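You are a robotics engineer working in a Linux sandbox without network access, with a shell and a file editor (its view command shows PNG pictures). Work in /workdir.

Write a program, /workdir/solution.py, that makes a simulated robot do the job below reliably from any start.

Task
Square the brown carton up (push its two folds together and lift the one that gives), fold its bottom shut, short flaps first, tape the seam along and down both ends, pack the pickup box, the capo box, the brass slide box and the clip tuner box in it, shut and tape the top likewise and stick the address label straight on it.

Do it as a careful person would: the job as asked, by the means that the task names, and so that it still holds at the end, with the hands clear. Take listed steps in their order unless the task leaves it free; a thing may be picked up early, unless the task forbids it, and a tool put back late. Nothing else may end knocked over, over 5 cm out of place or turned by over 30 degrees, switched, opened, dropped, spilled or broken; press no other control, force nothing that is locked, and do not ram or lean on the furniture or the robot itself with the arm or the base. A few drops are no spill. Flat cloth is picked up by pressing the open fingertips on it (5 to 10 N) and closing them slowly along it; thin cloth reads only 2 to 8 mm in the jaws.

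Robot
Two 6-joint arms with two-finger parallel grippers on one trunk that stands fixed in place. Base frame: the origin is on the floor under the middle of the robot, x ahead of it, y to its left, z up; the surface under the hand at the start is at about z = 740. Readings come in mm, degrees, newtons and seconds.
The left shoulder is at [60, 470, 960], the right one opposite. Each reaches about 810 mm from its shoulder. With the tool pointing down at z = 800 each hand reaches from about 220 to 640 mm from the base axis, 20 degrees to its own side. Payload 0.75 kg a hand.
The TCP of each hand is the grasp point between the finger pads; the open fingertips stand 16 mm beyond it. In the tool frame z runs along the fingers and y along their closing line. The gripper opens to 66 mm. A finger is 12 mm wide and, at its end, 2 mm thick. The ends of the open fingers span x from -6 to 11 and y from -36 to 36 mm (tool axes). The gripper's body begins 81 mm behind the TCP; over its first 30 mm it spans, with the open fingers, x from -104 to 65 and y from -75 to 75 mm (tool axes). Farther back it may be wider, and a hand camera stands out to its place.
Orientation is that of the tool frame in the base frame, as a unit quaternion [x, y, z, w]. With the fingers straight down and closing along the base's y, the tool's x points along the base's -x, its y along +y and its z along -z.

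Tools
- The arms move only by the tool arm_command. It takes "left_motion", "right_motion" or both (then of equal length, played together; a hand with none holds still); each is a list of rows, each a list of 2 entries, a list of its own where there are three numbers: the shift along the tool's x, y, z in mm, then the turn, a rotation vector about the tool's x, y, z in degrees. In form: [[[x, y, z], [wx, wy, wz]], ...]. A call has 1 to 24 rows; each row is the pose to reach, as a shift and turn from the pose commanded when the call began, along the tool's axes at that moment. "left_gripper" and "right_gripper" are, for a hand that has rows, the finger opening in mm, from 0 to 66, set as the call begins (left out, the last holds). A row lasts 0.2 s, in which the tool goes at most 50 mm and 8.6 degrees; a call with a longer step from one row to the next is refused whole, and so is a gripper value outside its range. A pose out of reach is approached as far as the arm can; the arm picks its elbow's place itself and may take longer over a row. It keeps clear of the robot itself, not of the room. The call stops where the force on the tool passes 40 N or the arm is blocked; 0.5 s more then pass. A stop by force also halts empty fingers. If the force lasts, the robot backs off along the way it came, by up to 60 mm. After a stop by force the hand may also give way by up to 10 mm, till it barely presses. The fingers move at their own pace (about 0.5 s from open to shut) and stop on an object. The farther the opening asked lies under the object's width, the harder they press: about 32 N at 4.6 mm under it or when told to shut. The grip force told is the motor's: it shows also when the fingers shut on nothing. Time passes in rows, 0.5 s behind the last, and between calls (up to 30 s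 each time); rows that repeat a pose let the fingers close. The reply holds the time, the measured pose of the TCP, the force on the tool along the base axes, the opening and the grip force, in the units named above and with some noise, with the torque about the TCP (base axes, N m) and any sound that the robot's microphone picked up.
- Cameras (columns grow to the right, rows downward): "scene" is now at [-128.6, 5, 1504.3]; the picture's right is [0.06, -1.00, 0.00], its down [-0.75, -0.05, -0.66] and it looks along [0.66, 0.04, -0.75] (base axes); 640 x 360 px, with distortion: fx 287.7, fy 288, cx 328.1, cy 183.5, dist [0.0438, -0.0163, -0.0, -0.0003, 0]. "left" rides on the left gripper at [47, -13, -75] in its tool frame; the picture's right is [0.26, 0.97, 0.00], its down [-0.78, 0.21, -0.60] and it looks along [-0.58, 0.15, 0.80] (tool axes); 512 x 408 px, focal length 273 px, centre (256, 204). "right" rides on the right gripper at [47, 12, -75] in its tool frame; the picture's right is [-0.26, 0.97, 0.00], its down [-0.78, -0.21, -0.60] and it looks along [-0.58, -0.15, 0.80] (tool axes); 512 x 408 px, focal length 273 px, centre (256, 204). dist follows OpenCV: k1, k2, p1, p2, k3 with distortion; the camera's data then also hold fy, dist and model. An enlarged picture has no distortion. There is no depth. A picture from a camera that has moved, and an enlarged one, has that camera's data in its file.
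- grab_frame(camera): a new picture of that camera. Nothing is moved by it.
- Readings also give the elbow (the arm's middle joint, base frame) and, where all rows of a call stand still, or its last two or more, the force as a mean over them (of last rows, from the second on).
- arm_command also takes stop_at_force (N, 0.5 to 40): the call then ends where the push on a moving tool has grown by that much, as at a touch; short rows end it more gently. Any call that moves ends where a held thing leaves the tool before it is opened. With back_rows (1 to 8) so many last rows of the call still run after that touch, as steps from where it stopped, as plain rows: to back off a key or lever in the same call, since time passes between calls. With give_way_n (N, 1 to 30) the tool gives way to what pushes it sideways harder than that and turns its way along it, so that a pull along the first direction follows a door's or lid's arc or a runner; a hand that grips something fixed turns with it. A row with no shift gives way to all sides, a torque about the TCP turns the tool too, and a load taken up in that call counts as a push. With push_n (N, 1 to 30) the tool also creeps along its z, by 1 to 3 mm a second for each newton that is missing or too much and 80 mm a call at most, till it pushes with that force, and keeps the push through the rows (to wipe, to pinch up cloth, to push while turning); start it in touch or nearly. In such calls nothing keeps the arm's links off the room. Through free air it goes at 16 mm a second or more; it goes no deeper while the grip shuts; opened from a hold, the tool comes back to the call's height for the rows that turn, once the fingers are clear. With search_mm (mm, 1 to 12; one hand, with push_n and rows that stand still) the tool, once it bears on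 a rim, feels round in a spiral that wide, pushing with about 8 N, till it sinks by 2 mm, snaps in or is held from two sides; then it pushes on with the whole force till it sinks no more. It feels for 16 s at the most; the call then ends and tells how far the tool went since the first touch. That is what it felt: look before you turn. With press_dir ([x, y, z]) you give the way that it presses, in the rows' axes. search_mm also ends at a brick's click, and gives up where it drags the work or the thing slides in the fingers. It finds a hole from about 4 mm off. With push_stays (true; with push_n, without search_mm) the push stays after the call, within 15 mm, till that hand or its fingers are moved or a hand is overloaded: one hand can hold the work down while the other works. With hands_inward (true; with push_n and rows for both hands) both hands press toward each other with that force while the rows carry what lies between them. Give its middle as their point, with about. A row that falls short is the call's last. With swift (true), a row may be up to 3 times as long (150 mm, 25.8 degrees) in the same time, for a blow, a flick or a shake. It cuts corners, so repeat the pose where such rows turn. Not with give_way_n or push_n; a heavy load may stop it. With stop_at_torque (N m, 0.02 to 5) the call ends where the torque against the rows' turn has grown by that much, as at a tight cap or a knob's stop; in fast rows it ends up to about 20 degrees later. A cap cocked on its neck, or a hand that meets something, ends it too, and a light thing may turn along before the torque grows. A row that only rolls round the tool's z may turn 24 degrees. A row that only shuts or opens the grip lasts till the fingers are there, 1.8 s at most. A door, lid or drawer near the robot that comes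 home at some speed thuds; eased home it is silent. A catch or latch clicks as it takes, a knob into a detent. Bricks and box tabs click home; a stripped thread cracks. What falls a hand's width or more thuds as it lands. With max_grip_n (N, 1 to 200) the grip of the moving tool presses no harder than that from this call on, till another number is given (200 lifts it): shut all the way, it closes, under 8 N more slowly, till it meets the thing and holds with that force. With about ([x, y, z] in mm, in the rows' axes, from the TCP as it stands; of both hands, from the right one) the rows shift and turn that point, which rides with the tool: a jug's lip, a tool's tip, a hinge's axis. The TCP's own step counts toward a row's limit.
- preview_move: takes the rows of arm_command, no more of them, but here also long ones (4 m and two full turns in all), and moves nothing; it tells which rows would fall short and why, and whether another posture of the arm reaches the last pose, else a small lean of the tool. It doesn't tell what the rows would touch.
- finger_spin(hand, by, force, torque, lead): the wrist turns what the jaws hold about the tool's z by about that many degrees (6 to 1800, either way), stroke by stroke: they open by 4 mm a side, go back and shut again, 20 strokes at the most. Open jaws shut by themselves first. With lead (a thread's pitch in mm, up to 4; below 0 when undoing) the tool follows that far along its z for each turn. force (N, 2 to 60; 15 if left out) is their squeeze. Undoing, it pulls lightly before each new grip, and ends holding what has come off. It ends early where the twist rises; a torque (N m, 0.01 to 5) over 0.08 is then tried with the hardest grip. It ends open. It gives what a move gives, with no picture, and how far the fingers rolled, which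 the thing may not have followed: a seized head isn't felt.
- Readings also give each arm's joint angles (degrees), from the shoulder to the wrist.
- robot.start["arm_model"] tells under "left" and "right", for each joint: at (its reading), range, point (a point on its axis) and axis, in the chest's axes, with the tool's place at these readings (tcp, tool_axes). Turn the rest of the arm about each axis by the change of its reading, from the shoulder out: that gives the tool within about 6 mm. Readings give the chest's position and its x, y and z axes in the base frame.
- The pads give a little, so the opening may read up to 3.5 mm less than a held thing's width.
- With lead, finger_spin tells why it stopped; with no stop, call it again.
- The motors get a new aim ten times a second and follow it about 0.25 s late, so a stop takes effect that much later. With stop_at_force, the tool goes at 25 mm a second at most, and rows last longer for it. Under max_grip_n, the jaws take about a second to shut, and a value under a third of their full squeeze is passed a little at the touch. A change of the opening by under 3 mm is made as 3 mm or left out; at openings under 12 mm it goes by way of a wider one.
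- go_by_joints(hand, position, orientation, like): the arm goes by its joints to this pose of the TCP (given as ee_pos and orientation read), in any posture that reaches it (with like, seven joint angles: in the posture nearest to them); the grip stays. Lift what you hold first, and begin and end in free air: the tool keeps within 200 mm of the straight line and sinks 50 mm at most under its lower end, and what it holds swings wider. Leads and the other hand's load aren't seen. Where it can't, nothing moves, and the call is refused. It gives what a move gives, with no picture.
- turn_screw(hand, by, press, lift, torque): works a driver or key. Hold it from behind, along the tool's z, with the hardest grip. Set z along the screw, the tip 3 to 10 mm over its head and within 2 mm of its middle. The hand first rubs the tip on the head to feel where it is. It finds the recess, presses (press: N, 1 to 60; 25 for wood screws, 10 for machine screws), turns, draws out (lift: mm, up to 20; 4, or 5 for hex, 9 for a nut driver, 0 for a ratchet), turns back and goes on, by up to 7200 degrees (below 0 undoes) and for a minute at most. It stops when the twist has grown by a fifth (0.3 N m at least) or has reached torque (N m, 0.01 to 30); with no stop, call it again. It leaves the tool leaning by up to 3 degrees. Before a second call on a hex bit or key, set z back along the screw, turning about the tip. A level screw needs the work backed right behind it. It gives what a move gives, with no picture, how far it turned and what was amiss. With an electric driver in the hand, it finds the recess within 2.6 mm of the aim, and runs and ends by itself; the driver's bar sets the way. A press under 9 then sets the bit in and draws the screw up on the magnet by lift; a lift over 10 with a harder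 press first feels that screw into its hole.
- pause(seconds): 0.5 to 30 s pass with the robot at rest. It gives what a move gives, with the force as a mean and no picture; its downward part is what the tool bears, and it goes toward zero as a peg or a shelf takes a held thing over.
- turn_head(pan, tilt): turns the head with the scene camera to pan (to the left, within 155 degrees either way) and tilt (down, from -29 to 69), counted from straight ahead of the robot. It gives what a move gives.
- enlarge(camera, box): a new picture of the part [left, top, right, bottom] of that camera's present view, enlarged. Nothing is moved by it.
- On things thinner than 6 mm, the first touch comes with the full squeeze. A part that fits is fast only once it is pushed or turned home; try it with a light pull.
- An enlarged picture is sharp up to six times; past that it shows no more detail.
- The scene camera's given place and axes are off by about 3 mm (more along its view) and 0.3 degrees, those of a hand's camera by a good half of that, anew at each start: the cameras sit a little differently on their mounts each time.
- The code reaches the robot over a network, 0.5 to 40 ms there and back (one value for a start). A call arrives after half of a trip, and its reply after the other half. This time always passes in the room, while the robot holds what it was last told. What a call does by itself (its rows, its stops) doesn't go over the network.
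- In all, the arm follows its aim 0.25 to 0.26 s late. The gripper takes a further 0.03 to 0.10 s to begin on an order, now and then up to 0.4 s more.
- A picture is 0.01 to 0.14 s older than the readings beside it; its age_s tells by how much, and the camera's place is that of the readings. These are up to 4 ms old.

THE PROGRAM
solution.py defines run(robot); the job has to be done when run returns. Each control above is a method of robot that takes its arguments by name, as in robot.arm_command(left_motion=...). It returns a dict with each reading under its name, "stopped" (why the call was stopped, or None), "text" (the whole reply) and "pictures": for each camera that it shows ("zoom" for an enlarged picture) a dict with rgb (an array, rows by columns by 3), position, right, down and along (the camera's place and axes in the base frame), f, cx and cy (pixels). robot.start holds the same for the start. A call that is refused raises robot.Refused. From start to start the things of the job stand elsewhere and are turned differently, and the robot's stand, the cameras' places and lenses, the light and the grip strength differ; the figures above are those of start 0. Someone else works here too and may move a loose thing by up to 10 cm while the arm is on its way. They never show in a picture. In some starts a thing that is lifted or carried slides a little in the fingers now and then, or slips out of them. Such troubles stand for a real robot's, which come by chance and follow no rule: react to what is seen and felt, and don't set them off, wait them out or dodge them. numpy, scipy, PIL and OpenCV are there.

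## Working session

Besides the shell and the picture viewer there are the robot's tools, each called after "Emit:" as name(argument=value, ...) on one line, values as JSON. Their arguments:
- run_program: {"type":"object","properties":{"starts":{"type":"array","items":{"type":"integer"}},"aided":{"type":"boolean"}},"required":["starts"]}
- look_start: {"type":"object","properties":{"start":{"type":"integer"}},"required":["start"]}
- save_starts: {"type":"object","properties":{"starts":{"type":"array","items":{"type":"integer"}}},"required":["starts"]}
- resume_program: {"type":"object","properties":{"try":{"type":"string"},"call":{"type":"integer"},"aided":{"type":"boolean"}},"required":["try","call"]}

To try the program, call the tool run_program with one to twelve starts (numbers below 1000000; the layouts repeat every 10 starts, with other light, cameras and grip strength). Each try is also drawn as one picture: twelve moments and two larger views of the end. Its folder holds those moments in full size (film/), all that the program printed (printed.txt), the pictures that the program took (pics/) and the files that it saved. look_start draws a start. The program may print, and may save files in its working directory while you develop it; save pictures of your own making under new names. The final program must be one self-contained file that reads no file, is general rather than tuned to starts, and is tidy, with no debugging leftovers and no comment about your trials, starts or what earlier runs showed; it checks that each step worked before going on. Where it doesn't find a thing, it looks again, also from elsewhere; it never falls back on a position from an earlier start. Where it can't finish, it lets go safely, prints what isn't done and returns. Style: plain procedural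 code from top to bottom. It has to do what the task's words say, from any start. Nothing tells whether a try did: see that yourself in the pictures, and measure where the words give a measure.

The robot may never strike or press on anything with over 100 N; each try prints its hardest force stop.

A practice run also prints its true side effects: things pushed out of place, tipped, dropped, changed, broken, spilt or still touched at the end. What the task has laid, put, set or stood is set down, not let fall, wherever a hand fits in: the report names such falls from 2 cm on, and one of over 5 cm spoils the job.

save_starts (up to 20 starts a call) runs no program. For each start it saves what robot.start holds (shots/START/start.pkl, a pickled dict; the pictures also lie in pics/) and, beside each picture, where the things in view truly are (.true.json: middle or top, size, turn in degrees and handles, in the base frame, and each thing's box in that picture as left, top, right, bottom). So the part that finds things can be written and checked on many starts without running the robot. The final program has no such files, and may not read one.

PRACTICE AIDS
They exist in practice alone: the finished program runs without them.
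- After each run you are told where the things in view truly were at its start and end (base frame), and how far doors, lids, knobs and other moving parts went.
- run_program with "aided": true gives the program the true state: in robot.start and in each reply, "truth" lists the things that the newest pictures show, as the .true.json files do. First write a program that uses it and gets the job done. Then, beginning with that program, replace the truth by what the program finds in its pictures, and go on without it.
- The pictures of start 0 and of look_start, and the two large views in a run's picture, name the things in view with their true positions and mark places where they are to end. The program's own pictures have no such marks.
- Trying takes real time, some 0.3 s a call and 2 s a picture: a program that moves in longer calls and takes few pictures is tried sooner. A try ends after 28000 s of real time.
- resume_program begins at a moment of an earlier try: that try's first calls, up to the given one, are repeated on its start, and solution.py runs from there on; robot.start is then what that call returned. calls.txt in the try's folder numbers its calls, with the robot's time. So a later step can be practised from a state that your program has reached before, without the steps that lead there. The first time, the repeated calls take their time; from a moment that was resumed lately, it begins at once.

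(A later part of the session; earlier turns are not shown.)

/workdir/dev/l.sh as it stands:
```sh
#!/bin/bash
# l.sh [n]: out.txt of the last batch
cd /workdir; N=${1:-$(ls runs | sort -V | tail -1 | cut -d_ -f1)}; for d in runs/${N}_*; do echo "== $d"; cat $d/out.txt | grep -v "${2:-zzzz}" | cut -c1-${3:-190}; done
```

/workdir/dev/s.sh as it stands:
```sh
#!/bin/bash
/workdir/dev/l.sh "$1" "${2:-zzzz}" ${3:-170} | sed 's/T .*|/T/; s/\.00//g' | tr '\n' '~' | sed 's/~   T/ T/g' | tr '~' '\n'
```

Emit:
resume_program(try="091_start100", call=284, aided=true)

```text
start 100: the program ran to its end; ended at 1185 s after 321 calls; force stops 0; side effects: parcel slide is still touched; picture: runs/092_start100/film.png
truly, at the start (base frame, mm): brown carton middle [452.0, 88.0, 742.0], turned -81.0 degrees; pickup box middle [623.0, 274.0, 758.0], turned -42.0 degrees; brown carton inside top [408.0, 81.0, 828.0], turned -81.0 degrees; capo box middle [549.0, -303.0, 753.0], turned 36.0 degrees; brass slide box middle [365.0, 306.0, 757.0], turned -17.0 degrees; clip tuner box middle [388.0, -270.0, 755.0], turned 7.0 degrees; address label middle [459.0, 448.0, 815.0], turned -105.0 degrees; brown carton back bottom flap middle [385.0, -94.0, 752.0], turned to 0.0 degrees (shut 90.0, open 0.0); label feeder middle [484.0, 441.0, 777.0], turned -105.0 degrees; brown carton back wall middle [477.0, -80.0, 752.0], turned to 178.0 degrees (shut 90.0, open 0.0); brown carton front bottom flap middle [359.0, 74.0, 742.0], turned to 0.0 degrees (shut 90.0, open 0.0); brown carton left bottom flap middle [358.0, 109.0, 749.0], turned to 0.0 degrees (shut 90.0, open 0.0); brown carton left wall middle [447.0, 123.0, 749.0], turned to 2.0 degrees (shut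 90.0, open 0.0); brown carton back top flap middle [570.0, -66.0, 752.0], turned to 0.0 degrees (shut 90.0, open 0.0); brown carton left top flap middle [536.0, 136.0, 749.0], turned to 0.0 degrees (shut 90.0, open 0.0); brown carton front top flap middle [545.0, 102.0, 742.0], turned to 0.0 degrees (shut 90.0, open 0.0)
truly, at the end (base frame, mm): brown carton middle [518.0, -16.0, 792.0], turned -101.0 degrees; brass slide box middle [381.0, 385.0, 808.0], turned -179.0 degrees; clip tuner box middle [388.0, -270.0, 755.0], turned 7.0 degrees; address label middle [459.0, 452.0, 815.0], turned -108.0 degrees; label feeder middle [484.0, 444.0, 777.0], turned -108.0 degrees; brown carton left wall middle [455.0, 119.0, 792.0], turned to 89.4 degrees (shut 90.0, open 0.0); brown carton left top flap middle [455.0, 119.0, 882.0], turned to 0.0 degrees (shut 90.0, open 0.0); brown carton left bottom flap middle [447.0, 77.0, 745.0], turned to 89.7 degrees (shut 90.0, open 0.0); brown carton back wall middle [347.0, 16.0, 792.0], turned to 90.6 degrees (shut 90.0, open 0.0); brown carton back top flap middle [347.0, 16.0, 886.0], turned to 0.9 degrees (shut 90.0, open 0.0); brown carton front bottom flap middle [475.0, -8.0, 742.0], turned to 90.0 degrees (shut 90.0, open 0.0); brown carton front top flap middle [517.0, -16.0, 886.0], turned to 0.4 degrees (shut 90.0, open 0.0); red tape gun middle [517.0, -443.0, 769.0], turned 5.0 degrees
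truly, parts that move: brown carton back bottom flap turns from 90 (shut) to 0 (open) degrees: 0 at the start, 0 to 90.3 on the way, 90 at the end; brown carton back wall turns from 90 (shut) to 0 (open) degrees: 178 at the start, 90.3 to 178 on the way, 90.6 at the end; brown carton front bottom flap turns from 90 (shut) to 0 (open) degrees: 0 at the start, 0 to 90.2 on the way, 90 at the end; brown carton left bottom flap turns from 90 (shut) to 0 (open) degrees: 0 at the start, 0 to 90 on the way, 89.7 at the end; brown carton left wall turns from 90 (shut) to 0 (open) degrees: 2 at the start, 2 to 89.7 on the way, 89.4 at the end; brown carton back top flap turns from 90 (shut) to 0 (open) degrees: 0 at the start, 0 to 0.9 on the way, 0.9 at the end; brown carton left top flap turns from 90 (shut) to 0 (open) degrees: 0 at the start, 0 to 0 on the way, 0 at the end; brown carton front top flap turns from 90 (shut) to 0 (open) degrees: 0 at the start, 0 to 0.4 on the way, 0.4 at the end
```

```bash
cd /workdir && dev/s.sh | head -70
```

```text
== runs/092_start100
[289] see_standing 100 .. -> [(433,-2,840|-100.9) [ 2. -2.  0.  2.]] T [517.0, -16.0, 792.0] -101.0 90
[289] plan_carry pickup <2> <4> -> None
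[290] plan_carry pickup .. -> [left (13,0,29|180.0) (400,280,740|0.0) 60]
[305] lower_box left (413,280,769|180.0) 60 -> -2.45
[309] seen_inside pickup left (433,-2,740|-100.9) -> None
     pick[399.0, 282.0, 758.0] capo[549.0, -303.0, 753.0] bras[355.0, 382.0, 757.0] clip[388.0, -270.0, 755.0]
[314] see_standing 100 .. -> [(433,-1,840|-100.7) [ 0. -2.  0.  2.]] T [517.0, -16.0, 792.0] -101.0 90
[314] plan_carry pickup <2> <4> -> [left (23,0,29|180.0) (443,52,747|-100.7) 196]
[332] lower_box left (439,29,776|79.3) 196 -> 0.56
[337] seen_inside pickup left (433,-1,740|-100.7) -> [(442,51,747|79.7) [95. 54. 36.]]
     pick[442.0, 52.0, 765.0] capo[549.0, -303.0, 753.0] bras[355.0, 382.0, 757.0] clip[388.0, -270.0, 755.0]
[342] see_standing 100 .. -> [(433,-1,840|-100.7) [ 0. -2.  0.  2.]] T [517.0, -16.0, 792.0] -101.0 90
[342] plan_carry capo <2> <4> -> [right (-13,0,22|-0.0) (423,-54,747|-100.7) 196]
[348] seen_inside capo right (433,-1,740|-100.7) -> None
     pick[442.0, 52.0, 765.0] capo[549.0, -303.0, 753.0] bras[355.0, 382.0, 757.0] clip[388.0, -270.0, 755.0]
[353] see_standing 100 .. -> [(433,-1,840|-100.6) [ 0. -2.  0.  2.]] T [517.0, -16.0, 792.0] -101.0 90
[353] plan_carry capo <2> <4> -> [right (-13,0,22|-0.0) (423,-54,747|-100.6) 196]
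[358] seen_inside capo right (433,-1,740|-100.6) -> None
     pick[442.0, 52.0, 765.0] capo[549.0, -303.0, 753.0] bras[355.0, 382.0, 757.0] clip[388.0, -270.0, 755.0]
[363] see_standing 100 .. -> [(433,-1,840|-100.7) [ 0. -2.  0.  2.]] T [517.0, -16.0, 792.0] -101.0 90
[363] plan_carry capo <2> <4> -> [right (-13,0,22|-0.0) (423,-54,747|-100.7) 196]
[383] lower_box right (425,-41,769|-100.7) 196 -> -2.14
[388] seen_inside capo right (433,-1,740|-100.7) -> [(425,-55,747|77.9) [95. 50. 26.]]
     pick[442.0, 52.0, 765.0] capo[420.0, -55.0, 760.0] bras[355.0, 382.0, 757.0] clip[388.0, -270.0, 755.0]
[393] see_standing 100 .. -> [(433,-1,840|-100.7) [ 0. -2.  0.  2.]] T [517.0, -16.0, 792.0] -101.0 90
[393] plan_carry brass slide <5> <4> -> [left (17,0,27|180.0) (442,44,747|-100.7) 196]
[408] lower_box left (438,27,774|79.3) 196 -> 33.30
[416] lower_box left (373,381,767|180.0) 60 -> -1.51
[420] seen_inside brass slide left (433,-1,740|-100.7) -> None
     pick[442.0, 52.0, 765.0] capo[420.0, -55.0, 760.0] bras[360.0, 383.0, 757.0] clip[388.0, -270.0, 755.0]
[425] see_standing 100 .. -> [(433,-1,840|-100.7) [ 0. -2.  0.  2.]] T [517.0, -16.0, 792.0] -101.0 90
[425] plan_carry brass slide <5> <4> -> [left (17,0,27|180.0) (441,43,747|-100.7) 196]
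[440] lower_box left (438,27,774|79.3) 196 -> 33.72
[448] lower_box left (379,383,767|-179.5) 60 -> -1.31
[452] seen_inside brass slide left (433,-1,740|-100.7) -> None
     pick[443.0, 51.0, 765.0] capo[420.0, -55.0, 760.0] bras[367.0, 383.0, 757.0] clip[388.0, -270.0, 755.0]
[457] see_standing 100 .. -> [(433,-1,840|-100.8) [ 0. -2.  0.  2.]] T [517.0, -16.0, 792.0] -101.0 90
[457] plan_carry brass slide <5> <4> -> [left (17,0,27|180.0) (441,44,747|-100.8) 196]
[472] lower_box left (438,27,774|79.2) 196 -> 33.63
[478] lower_box left (386,384,767|-177.9) 60 -> 8.71
[482] seen_inside brass slide left (433,-1,740|-100.8) -> None
     pick[443.0, 51.0, 765.0] capo[420.0, -55.0, 760.0] bras[371.0, 383.0, 757.0] clip[388.0, -270.0, 755.0]
[487] see_standing 100 .. -> [(433,-1,840|-100.6) [ 0. -2.  0.  2.]] T [517.0, -16.0, 792.0] -101.0 90
[487] plan_carry brass slide <5> <4> -> [left (17,0,27|180.0) (441,43,747|-100.6) 196]
[497] seen_inside brass slide left (433,-1,740|-100.6) -> None
     pick[443.0, 51.0, 765.0] capo[420.0, -55.0, 760.0] bras[371.0, 383.0, 757.0] clip[388.0, -270.0, 755.0]
[502] see_standing 100 .. -> [(433,-1,840|-100.8) [ 0. -2.  0.  2.]] T [517.0, -16.0, 792.0] -101.0 90
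[502] plan_carry brass slide <5> <4> -> [left (17,0,27|180.0) (441,44,747|-100.8) 196]
[512] seen_inside brass slide left (433,-1,740|-100.8) -> None
     pick[443.0, 51.0, 765.0] capo[420.0, -55.0, 760.0] bras[371.0, 383.0, 757.0] clip[388.0, -270.0, 755.0]
[517] see_standing 100 .. -> [(433,-1,840|-100.8) [ 0. -2.  0.  2.]] T [517.0, -16.0, 792.0] -101.0 90
[517] plan_carry brass slide <5> <4> -> [left (17,0,27|180.0) (441,43,747|-100.8) 196]
[527] seen_inside brass slide left (433,-1,740|-100.8) -> None
     pick[443.0, 51.0, 765.0] capo[420.0, -55.0, 760.0] bras[371.0, 383.0, 757.0] clip[388.0, -270.0, 755.0]
[532] see_standing 100 .. -> [(433,-1,840|-100.8) [ 0. -2.  0.  2.]] T [517.0, -16.0, 792.0] -101.0 90
[532] plan_carry brass slide <5> <4> -> [left (17,0,27|180.0) (442,43,747|-100.8) 196]
[547] lower_box left (438,27,774|79.2) 196 -> 32.73
[555] lower_box left (388,383,767|-179.3) 60 -> -1.72
[559] seen_inside brass slide left (433,-1,740|-100.8) -> None
     pick[444.0, 50.0, 765.0] capo[420.0, -55.0, 760.0] bras[373.0, 384.0, 757.0] clip[388.0, -270.0, 755.0]
[564] see_standing 100 .. -> [(433,-1,840|-101.0) [ 0. -2.  0.  2.]] T [517.0, -16.0, 792.0] -101.0 90
[564] plan_carry brass slide <5> <4> -> [left (17,0,27|180.0) (441,43,747|-101.0) 196]
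[579] lower_box left (438,27,774|79.0) 196 -> 34.86
[587] lower_box left (393,385,767|-178.2) 60 -> -0.33
[591] seen_inside brass slide left (433,-1,740|-101.0) -> None
     pick[444.0, 50.0, 765.0] capo[420.0, -55.0, 760.0] bras[379.0, 385.0, 757.0] clip[388.0, -270.0, 755.0]
[596] see_standing 100 .. -> [(433,-2,840|-100.8) [ 2. -2.  0.  2.]] T [518.0, -16.0, 792.0] -101.0 90
[596] plan_carry brass slide <5> <4> -> [left (-17,0,26|180.0) (425,-47,747|-100.8) 196]
Failed('there is no free way for the left hand') ['pack_boxes:carry_box(name, *plan)', 'carry_box:travel(hand, shifted(frame @ held, UP * above), pace=0.7)', 'travel:need
```

```bash
cd /workdir; ls; wc -l src/*.py; cat solution.py; cat src/10_base.py
```

```text
dev
out.txt
pics
runs
shots
solution.py
src
start0
tmp
  409 src/10_base.py
  182 src/20_cam.py
   88 src/30_see.py
  127 src/40_find.py
  142 src/45_carton.py
  141 src/50_boxes.py
  178 src/60_square.py
  137 src/65_flaps.py
  160 src/70_tape.py
  123 src/75_flip.py
   22 src/90_run.py
 1709 total
import sys; sys.path.insert(0,'/workdir/dev')
from harness import *
from prog import *
def boxes(): out('    ',*[f"{k[:4]}{v['centre']}" for k,v in D.last.items() if k.endswith('box')])
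def body():
    S.work=flat_pose(405,-72,-38)
    spy('see_standing',after=flaps); spy('plan_carry','lower_box','shift_carton','hold_shut'); spy('seen_inside',after=boxes)
    try: steps('pack_boxes',('shut_flaps',100),('tape_seam',100)); peek(h=330)
    finally: away()
def run(robot): main(robot,body,'091_start100/ck_flip_carton.pkl')
"""Set up the flat carton, pack the four boxes in it, tape it shut and label it.

Lengths are in mm, angles in degrees, forces in N. Poses are 4 x 4 matrices in the base frame.
"""
from itertools import product
from types import SimpleNamespace

import cv2
import numpy as np
from scipy.optimize import least_squares, minimize
from scipy.spatial.transform import Rotation

HANDS = ("left", "right")
SIDE = {"left": 1, "right": -1}
TABLE = 740.0
X, Y, UP = np.eye(3)
TIP = np.array([0.0, 0.0, 16.0])

# What the program knows about the robot and the room; filled in by run().
S = SimpleNamespace()


class Failed(Exception):
    """A step could not be done."""


def need(condition, what):
    if not condition:
        raise Failed(what)


# ---------------------------------------------------------------- geometry

def vec(*values):
    return np.array(values, float)


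def unit(v):
    return v / np.linalg.norm(v)


def sin(angle):
    return np.sin(np.radians(angle))


def cos(angle):
    return np.cos(np.radians(angle))


def wrap(angle, period=360):
    return (angle + period / 2) % period - period / 2


def heading(angle):
    return vec(cos(angle), sin(angle), 0)


def bearing(v):
    return np.degrees(np.arctan2(v[1], v[0]))


def turn(axis, angle=1.0):
    """Rotation about a unit axis by an angle, or by a rotation vector alone."""
    return cv2.Rodrigues(np.radians(axis * angle))[0]


def turn_vector(rotation):
    return Rotation.from_matrix(rotation).as_rotvec(degrees=True)


def pose(position, rotation=np.eye(3)):
    result = np.eye(4)
    result[:3, :3], result[:3, 3] = rotation, position
    return result


def place(frame, points):
    return np.asarray(points, float) @ frame[:3, :3].T + frame[:3, 3]


def inverse(frame):
    return pose(-frame[:3, 3] @ frame[:3, :3], frame[:3, :3].T)


def shifted(frame, shift):
    return pose(frame[:3, 3] + shift, frame[:3, :3])


def flat_pose(x, y, yaw, z=TABLE):
    return pose((x, y, z), turn(UP, yaw))


def axes(along, closing):
    """Tool axes from the direction of the fingers and, roughly, their closing line."""
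    z = unit(along)
    y = unit(closing - z * (closing @ z))
    return np.column_stack([np.cross(y, z), y, z])


def pointing(yaw, pitch=0.0):
    """Tool axes with the fingers swung up from straight down toward the bearing yaw."""
    return axes(heading(yaw) * sin(pitch) - UP * cos(pitch), heading(yaw + 90))


def tip_at(point, rotation):
    return pose(point - rotation @ TIP, rotation)


# ---------------------------------------------------------------- model of the arms

UPPER_ARM, FOREARM, WRIST, CRANK = 305.9, 300.0, 199.7, 11.22
LIMITS = vec([-175, -104, 2, -175, -105, -175], [175, 70, 178, 175, 126, 175])
STIFFNESS = vec(80, 250, 250, 60, 100, 20)          # N m per radian
FRICTION = vec(0.28, 0.1, 0.21, 0.09, 0.1, 0.36)    # degrees of lag without load
READ_JOINTS = [0, 1, 3, 4, 5, 6]


def shoulder(hand):
    return vec(60, 470 * SIDE[hand], 960)


def chain(hand, joints):
    """The tool's pose, and each joint's axis and a point on it."""
    s = -SIDE[hand]
    waist = turn(UP, s * joints[0])
    forearm = waist @ turn(Y, joints[1] + joints[2])
    rolled = forearm @ turn(UP, s * joints[3])
    tool = rolled @ turn(Y, joints[4]) @ turn(UP, s * joints[5])
    root = shoulder(hand)
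    elbow = root + waist @ turn(Y, joints[1] + CRANK)[:, 2] * UPPER_ARM
    wrist = elbow + forearm[:, 2] * FOREARM
    lines = np.array([s * UP, waist[:, 1], waist[:, 1], s * forearm[:, 2], rolled[:, 1], s * tool[:, 2]])
    return pose(wrist + tool[:, 2] * WRIST, tool), lines, np.array([root, root, elbow, wrist, wrist, wrist])


def read_pose(hand, joints):
    """The tool's pose as the robot reckons it."""
    return chain(hand, joints)[0]


def tool_pose(hand, joints):
    """The tool's true pose at these true joint angles."""
    return S.base[hand] @ read_pose(hand, joints)


def joints_for(hand, goal, near=None):
    """Joint angles for a pose: those nearest to near, else with the wrist bent down. None if too far."""
    s, goal = -SIDE[hand], inverse(S.base[hand]) @ goal
    wrist = place(goal, -WRIST * UP) - shoulder(hand)
    reach = np.linalg.norm(wrist)
    if not 60 < reach < UPPER_ARM + FOREARM - 3:
        return None
    waist, drop = bearing(wrist), np.degrees(np.arccos(wrist[2] / reach))
    a, b = (np.degrees(np.arccos((m * m + reach * reach - n * n) / (2 * m * reach)))
            for m, n in ((UPPER_ARM, FOREARM), (FOREARM, UPPER_ARM)))
    rest = (turn(UP, waist) @ turn(Y, drop + b)).T @ goal[:3, :3]
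    down = vec(s * waist, drop - a - CRANK, a + b + CRANK, s * bearing(rest[:, 2]),
               np.degrees(np.arccos(np.clip(rest[2, 2], -1, 1))), s * bearing((-rest[2, 0], rest[2, 1])))
    if near is None:
        return down
    options = [near + wrap(q - near) for q in (down, down * vec(1, 1, 1, 1, -1, 1) + vec(0, 0, 0, 180, 0, 180))]
    return min(options, key=lambda q: np.abs(q - near).sum())


def joint_margin(hand, joints):
    """How many degrees a posture is from the joint limits and from a straight wrist or elbow."""
    if joints is None:
        return -99.0
    read = joints - S.offset[hand]
    return min((read - LIMITS[0]).min(), (LIMITS[1] - read).min(), abs(read[4]) - 5, read[2] - 20)


def path_joints(hand, poses):
    """The first posture for a sequence of poses, and the smallest joint margin along it."""
    first = joints = joints_for(hand, poses[0])
    margin = joint_margin(hand, joints)
    for goal in poses[1:]:
        if joints is not None:
            joints = joints_for(hand, goal, joints)
            margin = min(margin, joint_margin(hand, joints))
    return first, margin


def spring_lead(hand, joints, force):
    """How far each joint has to be led to bear its load and the force, and its friction lag."""
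    tool, lines, points = chain(hand, joints)

    def torque(point, pull):
        return (lines * np.cross(point - points, pull)).sum(1) / 1000

    own = (torque(points[2], 3.65 * UP) * vec(1, 1, 0, 0, 0, 0) + torque(points[3], 3.74 * UP)
           + torque(place(tool, (-10, 0, 100 - WRIST)), 4.86 * UP))
    weight, middle = S.load[hand]
    extra = torque(place(tool, middle), weight * UP) + torque(place(tool, S.contact[hand]), force)
    return np.degrees((own + extra) / STIFFNESS), FRICTION + 0.275 * np.degrees(np.abs(2 * own + extra) / STIFFNESS)


# ---------------------------------------------------------------- keeping clear

def hand_points(gap):
    """Points on the outline of the fingers and the gripper's body, in the tool frame."""
    points = [(x, s * (gap / 2 + 2 + 0.4 * back), 16 - back) for s in (1, -1) for back in (0, 12, 25, 45, 66)
              for x in (-2 - 0.38 * back, 9 + 0.3 * back)]
    points += [(x, y, z) for y in (-76, -38, 0, 38, 76) for x, z in ((-20, -74), (20, -74), (-36, -100), (30, -100))]
    points += [(x, y, z) for x, z in ((58, -72), (66, -84), (-62, -113), (-102, -94), (-116, -120), (-75, -140),
                                      (30, -200), (-35, -200)) for y in (-25, 0, 25)]
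    return np.array(points, float)


def block(frame, size):
    """An obstacle: a box of that size standing on the frame's origin."""
    return frame, np.asarray(size, float)


def clearance(points, blocks):
    """The smallest distance of the points from the blocks, below zero inside one."""
    least = 999.0
    for frame, size in blocks:
        out = np.abs(place(inverse(frame), points) - UP * size / 2) - size / 2
        least = min(least, (np.linalg.norm(np.maximum(out, 0), axis=1) + np.minimum(out.max(1), 0)).min())
    return least


def arm_points(hand, joints):
    tool, _, points = chain(hand, joints)
    forearm = np.linspace(points[2], points[3], 7) - 35 * UP
    return place(S.base[hand], np.vstack([place(tool, hand_points(S.gap[hand])), place(tool, S.held[hand]), forearm]))


def other(hand):
    return HANDS[hand == "left"]


def room_for(hand, postures):
    """The smallest clearance of the arm in these postures from the room and from the other arm."""
    points = np.vstack([arm_points(hand, joints) for joints in postures])
    partner = arm_points(other(hand), S.joints[other(hand)])
    apart = np.linalg.norm(points[:, None] - partner, axis=2).min()
    return min(clearance(points, S.blocks.values()), apart - 35)


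# ---------------------------------------------------------------- moving

def read_joints(hand):
    return np.array(S.reading[hand + "_joint angles"])[READ_JOINTS]


def actual(hand):
    """Where the tool truly is."""
    joints = read_joints(hand)
    read = pose(S.reading[hand + "_ee_pos"], Rotation.from_quat(S.reading[hand + "_orientation"]).as_matrix())
    return tool_pose(hand, joints + S.offset[hand]) @ inverse(read_pose(hand, joints)) @ read


def aim(hand):
    """Where the tool is meant to be."""
    return tool_pose(hand, S.joints[hand])


def lag(hand):
    """How far the tool is from where it is meant to be."""
    return actual(hand)[:3, 3] - aim(hand)[:3, 3]


def gap_of(hand):
    return S.reading[hand + "_finger_gap"]


def adopt_reading(hand):
    """Carry on from where the arm stands, as the robot does after a stop."""
    S.joints[hand], S.force[hand], S.way[hand] = read_joints(hand) + S.offset[hand], np.zeros(3), np.zeros(6)
    S.sent[hand] = read_pose(hand, read_joints(hand) + spring_lead(hand, S.joints[hand], np.zeros(3))[0])
    S.adrift.add(hand)


def anchor_command(hand):
    """Give the arm an absolute command where it stands, since rows are only relative to the last one."""
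    adopt_reading(hand)
    S.reading = S.robot.go_by_joints(hand=hand, position=S.sent[hand][:3, 3].tolist(),
                                     orientation=Rotation.from_matrix(S.sent[hand][:3, :3]).as_quat().tolist(),
                                     like=np.insert(read_joints(hand), 2, 0).tolist())
    S.adrift.discard(hand)


def commands_for(hand, steps):
    """The poses to command so that the soft arm truly follows these (joints, force) steps."""
    last = S.joints[hand] + spring_lead(hand, S.joints[hand], S.force[hand])[0]
    commands = []
    for joints, force in steps:
        lead, friction = spring_lead(hand, joints, force)
        S.way[hand] = np.clip(S.way[hand] + (joints + lead - last) / 0.15, -1, 1)
        last = joints + lead
        commands.append(read_pose(hand, np.clip(last - S.offset[hand] + S.way[hand] * friction, *LIMITS)))
    return commands


def play(steps, grips, options):
    """Send equally long lists of (joints, force) steps. Returns why they were stopped, or None."""
    commands = {hand: commands_for(hand, steps[hand]) for hand in steps}
    for start in range(0, len(next(iter(steps.values()))), 24):
        request = dict(options)
        for hand in steps:
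            rows = [inverse(S.sent[hand]) @ command for command in commands[hand][start:start + 24]]
            request[hand + "_motion"] = [[row[:3, 3].tolist(), turn_vector(row[:3, :3]).tolist()] for row in rows]
            if hand in grips:
                request[hand + "_gripper"] = S.gap[hand] = float(grips[hand])
        S.reading = S.robot.arm_command(**request)
        S.heard += S.reading.get("heard") or ""
        stopped = S.reading["stopped"] or next((key for key in S.reading if "out of reach" in key), None)
        for hand in steps:
            S.joints[hand], S.force[hand] = steps[hand][start:start + 24][-1]
            S.sent[hand] = commands[hand][start:start + 24][-1]
            if stopped or "push_n" in options:
                adopt_reading(hand)
        if stopped:
            return stopped
    return None


def move(left=None, right=None, step=25.0, swing=6.0, hold=0, grips=None, **options):
    """Move along straight lines through waypoints, each a pose or a pair of pose and force to exert.

    step and swing are the most mm and degrees per row. Returns why the move was stopped, or None.
    """
    grips = grips or {}
    ways = {hand: way for hand, way in zip(HANDS, (left, right)) if way is not None or hand in grips}
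    for hand, way in ways.items():
        way = [(aim(hand), S.force[hand])] + ([] if way is None else way if isinstance(way, list) else [way])
        ways[hand] = [point if isinstance(point, tuple) else (point, np.zeros(3)) for point in way]
    steps = {hand: [] for hand in ways}
    for index in range(max(2, *map(len, ways.values())) - 1):
        legs = {hand: (way[min(index, len(way) - 1)], way[min(index + 1, len(way) - 1)]) for hand, way in ways.items()}
        spins = {hand: turn_vector(b[0][:3, :3] @ a[0][:3, :3].T) for hand, (a, b) in legs.items()}
        count = max(max(np.linalg.norm(b[0][:3, 3] - a[0][:3, 3]) / step, np.linalg.norm(spins[hand]) / swing,
                        np.linalg.norm(b[1] - a[1]) / 3, 1) for hand, (a, b) in legs.items())
        for hand, (a, b) in legs.items():
            for t in np.linspace(0, 1, int(np.ceil(count)) + 1)[1:]:
                goal = pose(a[0][:3, 3] * (1 - t) + b[0][:3, 3] * t, turn(spins[hand], t) @ a[0][:3, :3])
                joints = joints_for(hand, goal, steps[hand][-1][0] if steps[hand] else S.joints[hand])
                need(joints is not None, f"the {hand} hand cannot reach far enough")
                steps[hand].append((joints, a[1] * (1 - t) + b[1] * t))
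    return play({hand: rows + rows[-1:] * hold for hand, rows in steps.items()}, grips, options)


def grip(hand, gap, **options):
    move(grips={hand: gap}, hold=3, **options)


def nudge(hand, *shifts, **options):
    """Shift the tool, without force, through these offsets from where it is meant to be."""
    return move(**{hand: [shifted(aim(hand), shift) for shift in shifts]}, **options)


def push(hand, direction, force, goal=None, **options):
    """Let the tool feel its way in a direction till it pushes with that force, and keep it up on the way to goal."""
    return move(**{hand: goal or aim(hand)}, push_n=force, press_dir=(direction @ S.sent[hand][:3, :3]).tolist(),
                **options)


def sweep(hand, start, end, pace):
    """Postures on the straight line in joint space, close enough together to be rows."""
    coarse = [tool_pose(hand, joints) for joints in np.linspace(start, end, 9)]
    changes = [inverse(a) @ b for a, b in zip(coarse, coarse[1:])]
    count = 8 * max(max(np.linalg.norm(c[:3, 3]) / 36, np.linalg.norm(turn_vector(c[:3, :3])) / 6.5) for c in changes)
    count = int(np.ceil(max(count, np.abs(end - start).max() / 9, 1e-3) / pace))
    return list(np.linspace(start, end, count + 1)[1:])


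def raised(hand, joints, height):
    """The posture with the tool that much higher, drawn in toward the shoulder as far as need be."""
    tool = tool_pose(hand, joints)
    inward = unit((shoulder(hand) - place(tool, -WRIST * UP)) * vec(1, 1, 0))
    for pull in range(0, height + 1, 20):
        higher = joints_for(hand, shifted(tool, UP * height + inward * pull), joints)
        if higher is not None and higher[2] > 30:
            return np.r_[higher[:3], higher[3:] if joint_margin(hand, higher) > 2 else joints[3:]]
    return joints


def travel(hand, goal, gap=None, pace=1.0):
    """Take the arm through free air to a pose or a posture, as high over the things as it has to."""
    end = joints_for(hand, goal) if goal.ndim == 2 else goal
    need(joint_margin(hand, end) > 0, f"the {hand} hand cannot take the pose that it needs")
    if hand in S.adrift:
        anchor_command(hand)
    start = S.joints[hand]
    enough = min(30, room_for(hand, [start]) - 2, room_for(hand, [end]) - 2)
    routes = []
    for first, last in ((0, 0), (0, 70), (70, 0), (70, 70), (0, 180), (180, 0), (70, 180), (180, 70), (180, 180),
                        (300, 300)):
        stops = [start, raised(hand, start, first), raised(hand, end, last), end]
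        legs = [sweep(hand, a, b, pace) for a, b in zip(stops, stops[1:])]
        room = room_for(hand, sum(legs, []))
        routes.append((max(enough - room, 0) + max(22 - room_for(hand, legs[1]), 0) / 4, room, sum(legs, [])))
        if routes[-1][0] == 0:
            break
    _, room, route = min(routes, key=lambda entry: entry[0])
    need(room >= min(enough, 5), f"there is no free way for the {hand} hand")
    stopped = play({hand: [(joints, np.zeros(3)) for joints in route]}, {} if gap is None else {hand: gap}, {})
    if stopped and np.abs(S.joints[hand] - start).max() > 5:
        return travel(hand, end, pace=pace)
    need(not stopped, f"the {hand} arm was stopped on its way: {stopped}")


def park(*hands):
    """Take hands out of the head camera's view of the table."""
    for hand in hands:
        travel(hand, pose((270, 500 * SIDE[hand], 1100), pointing(0)))
```

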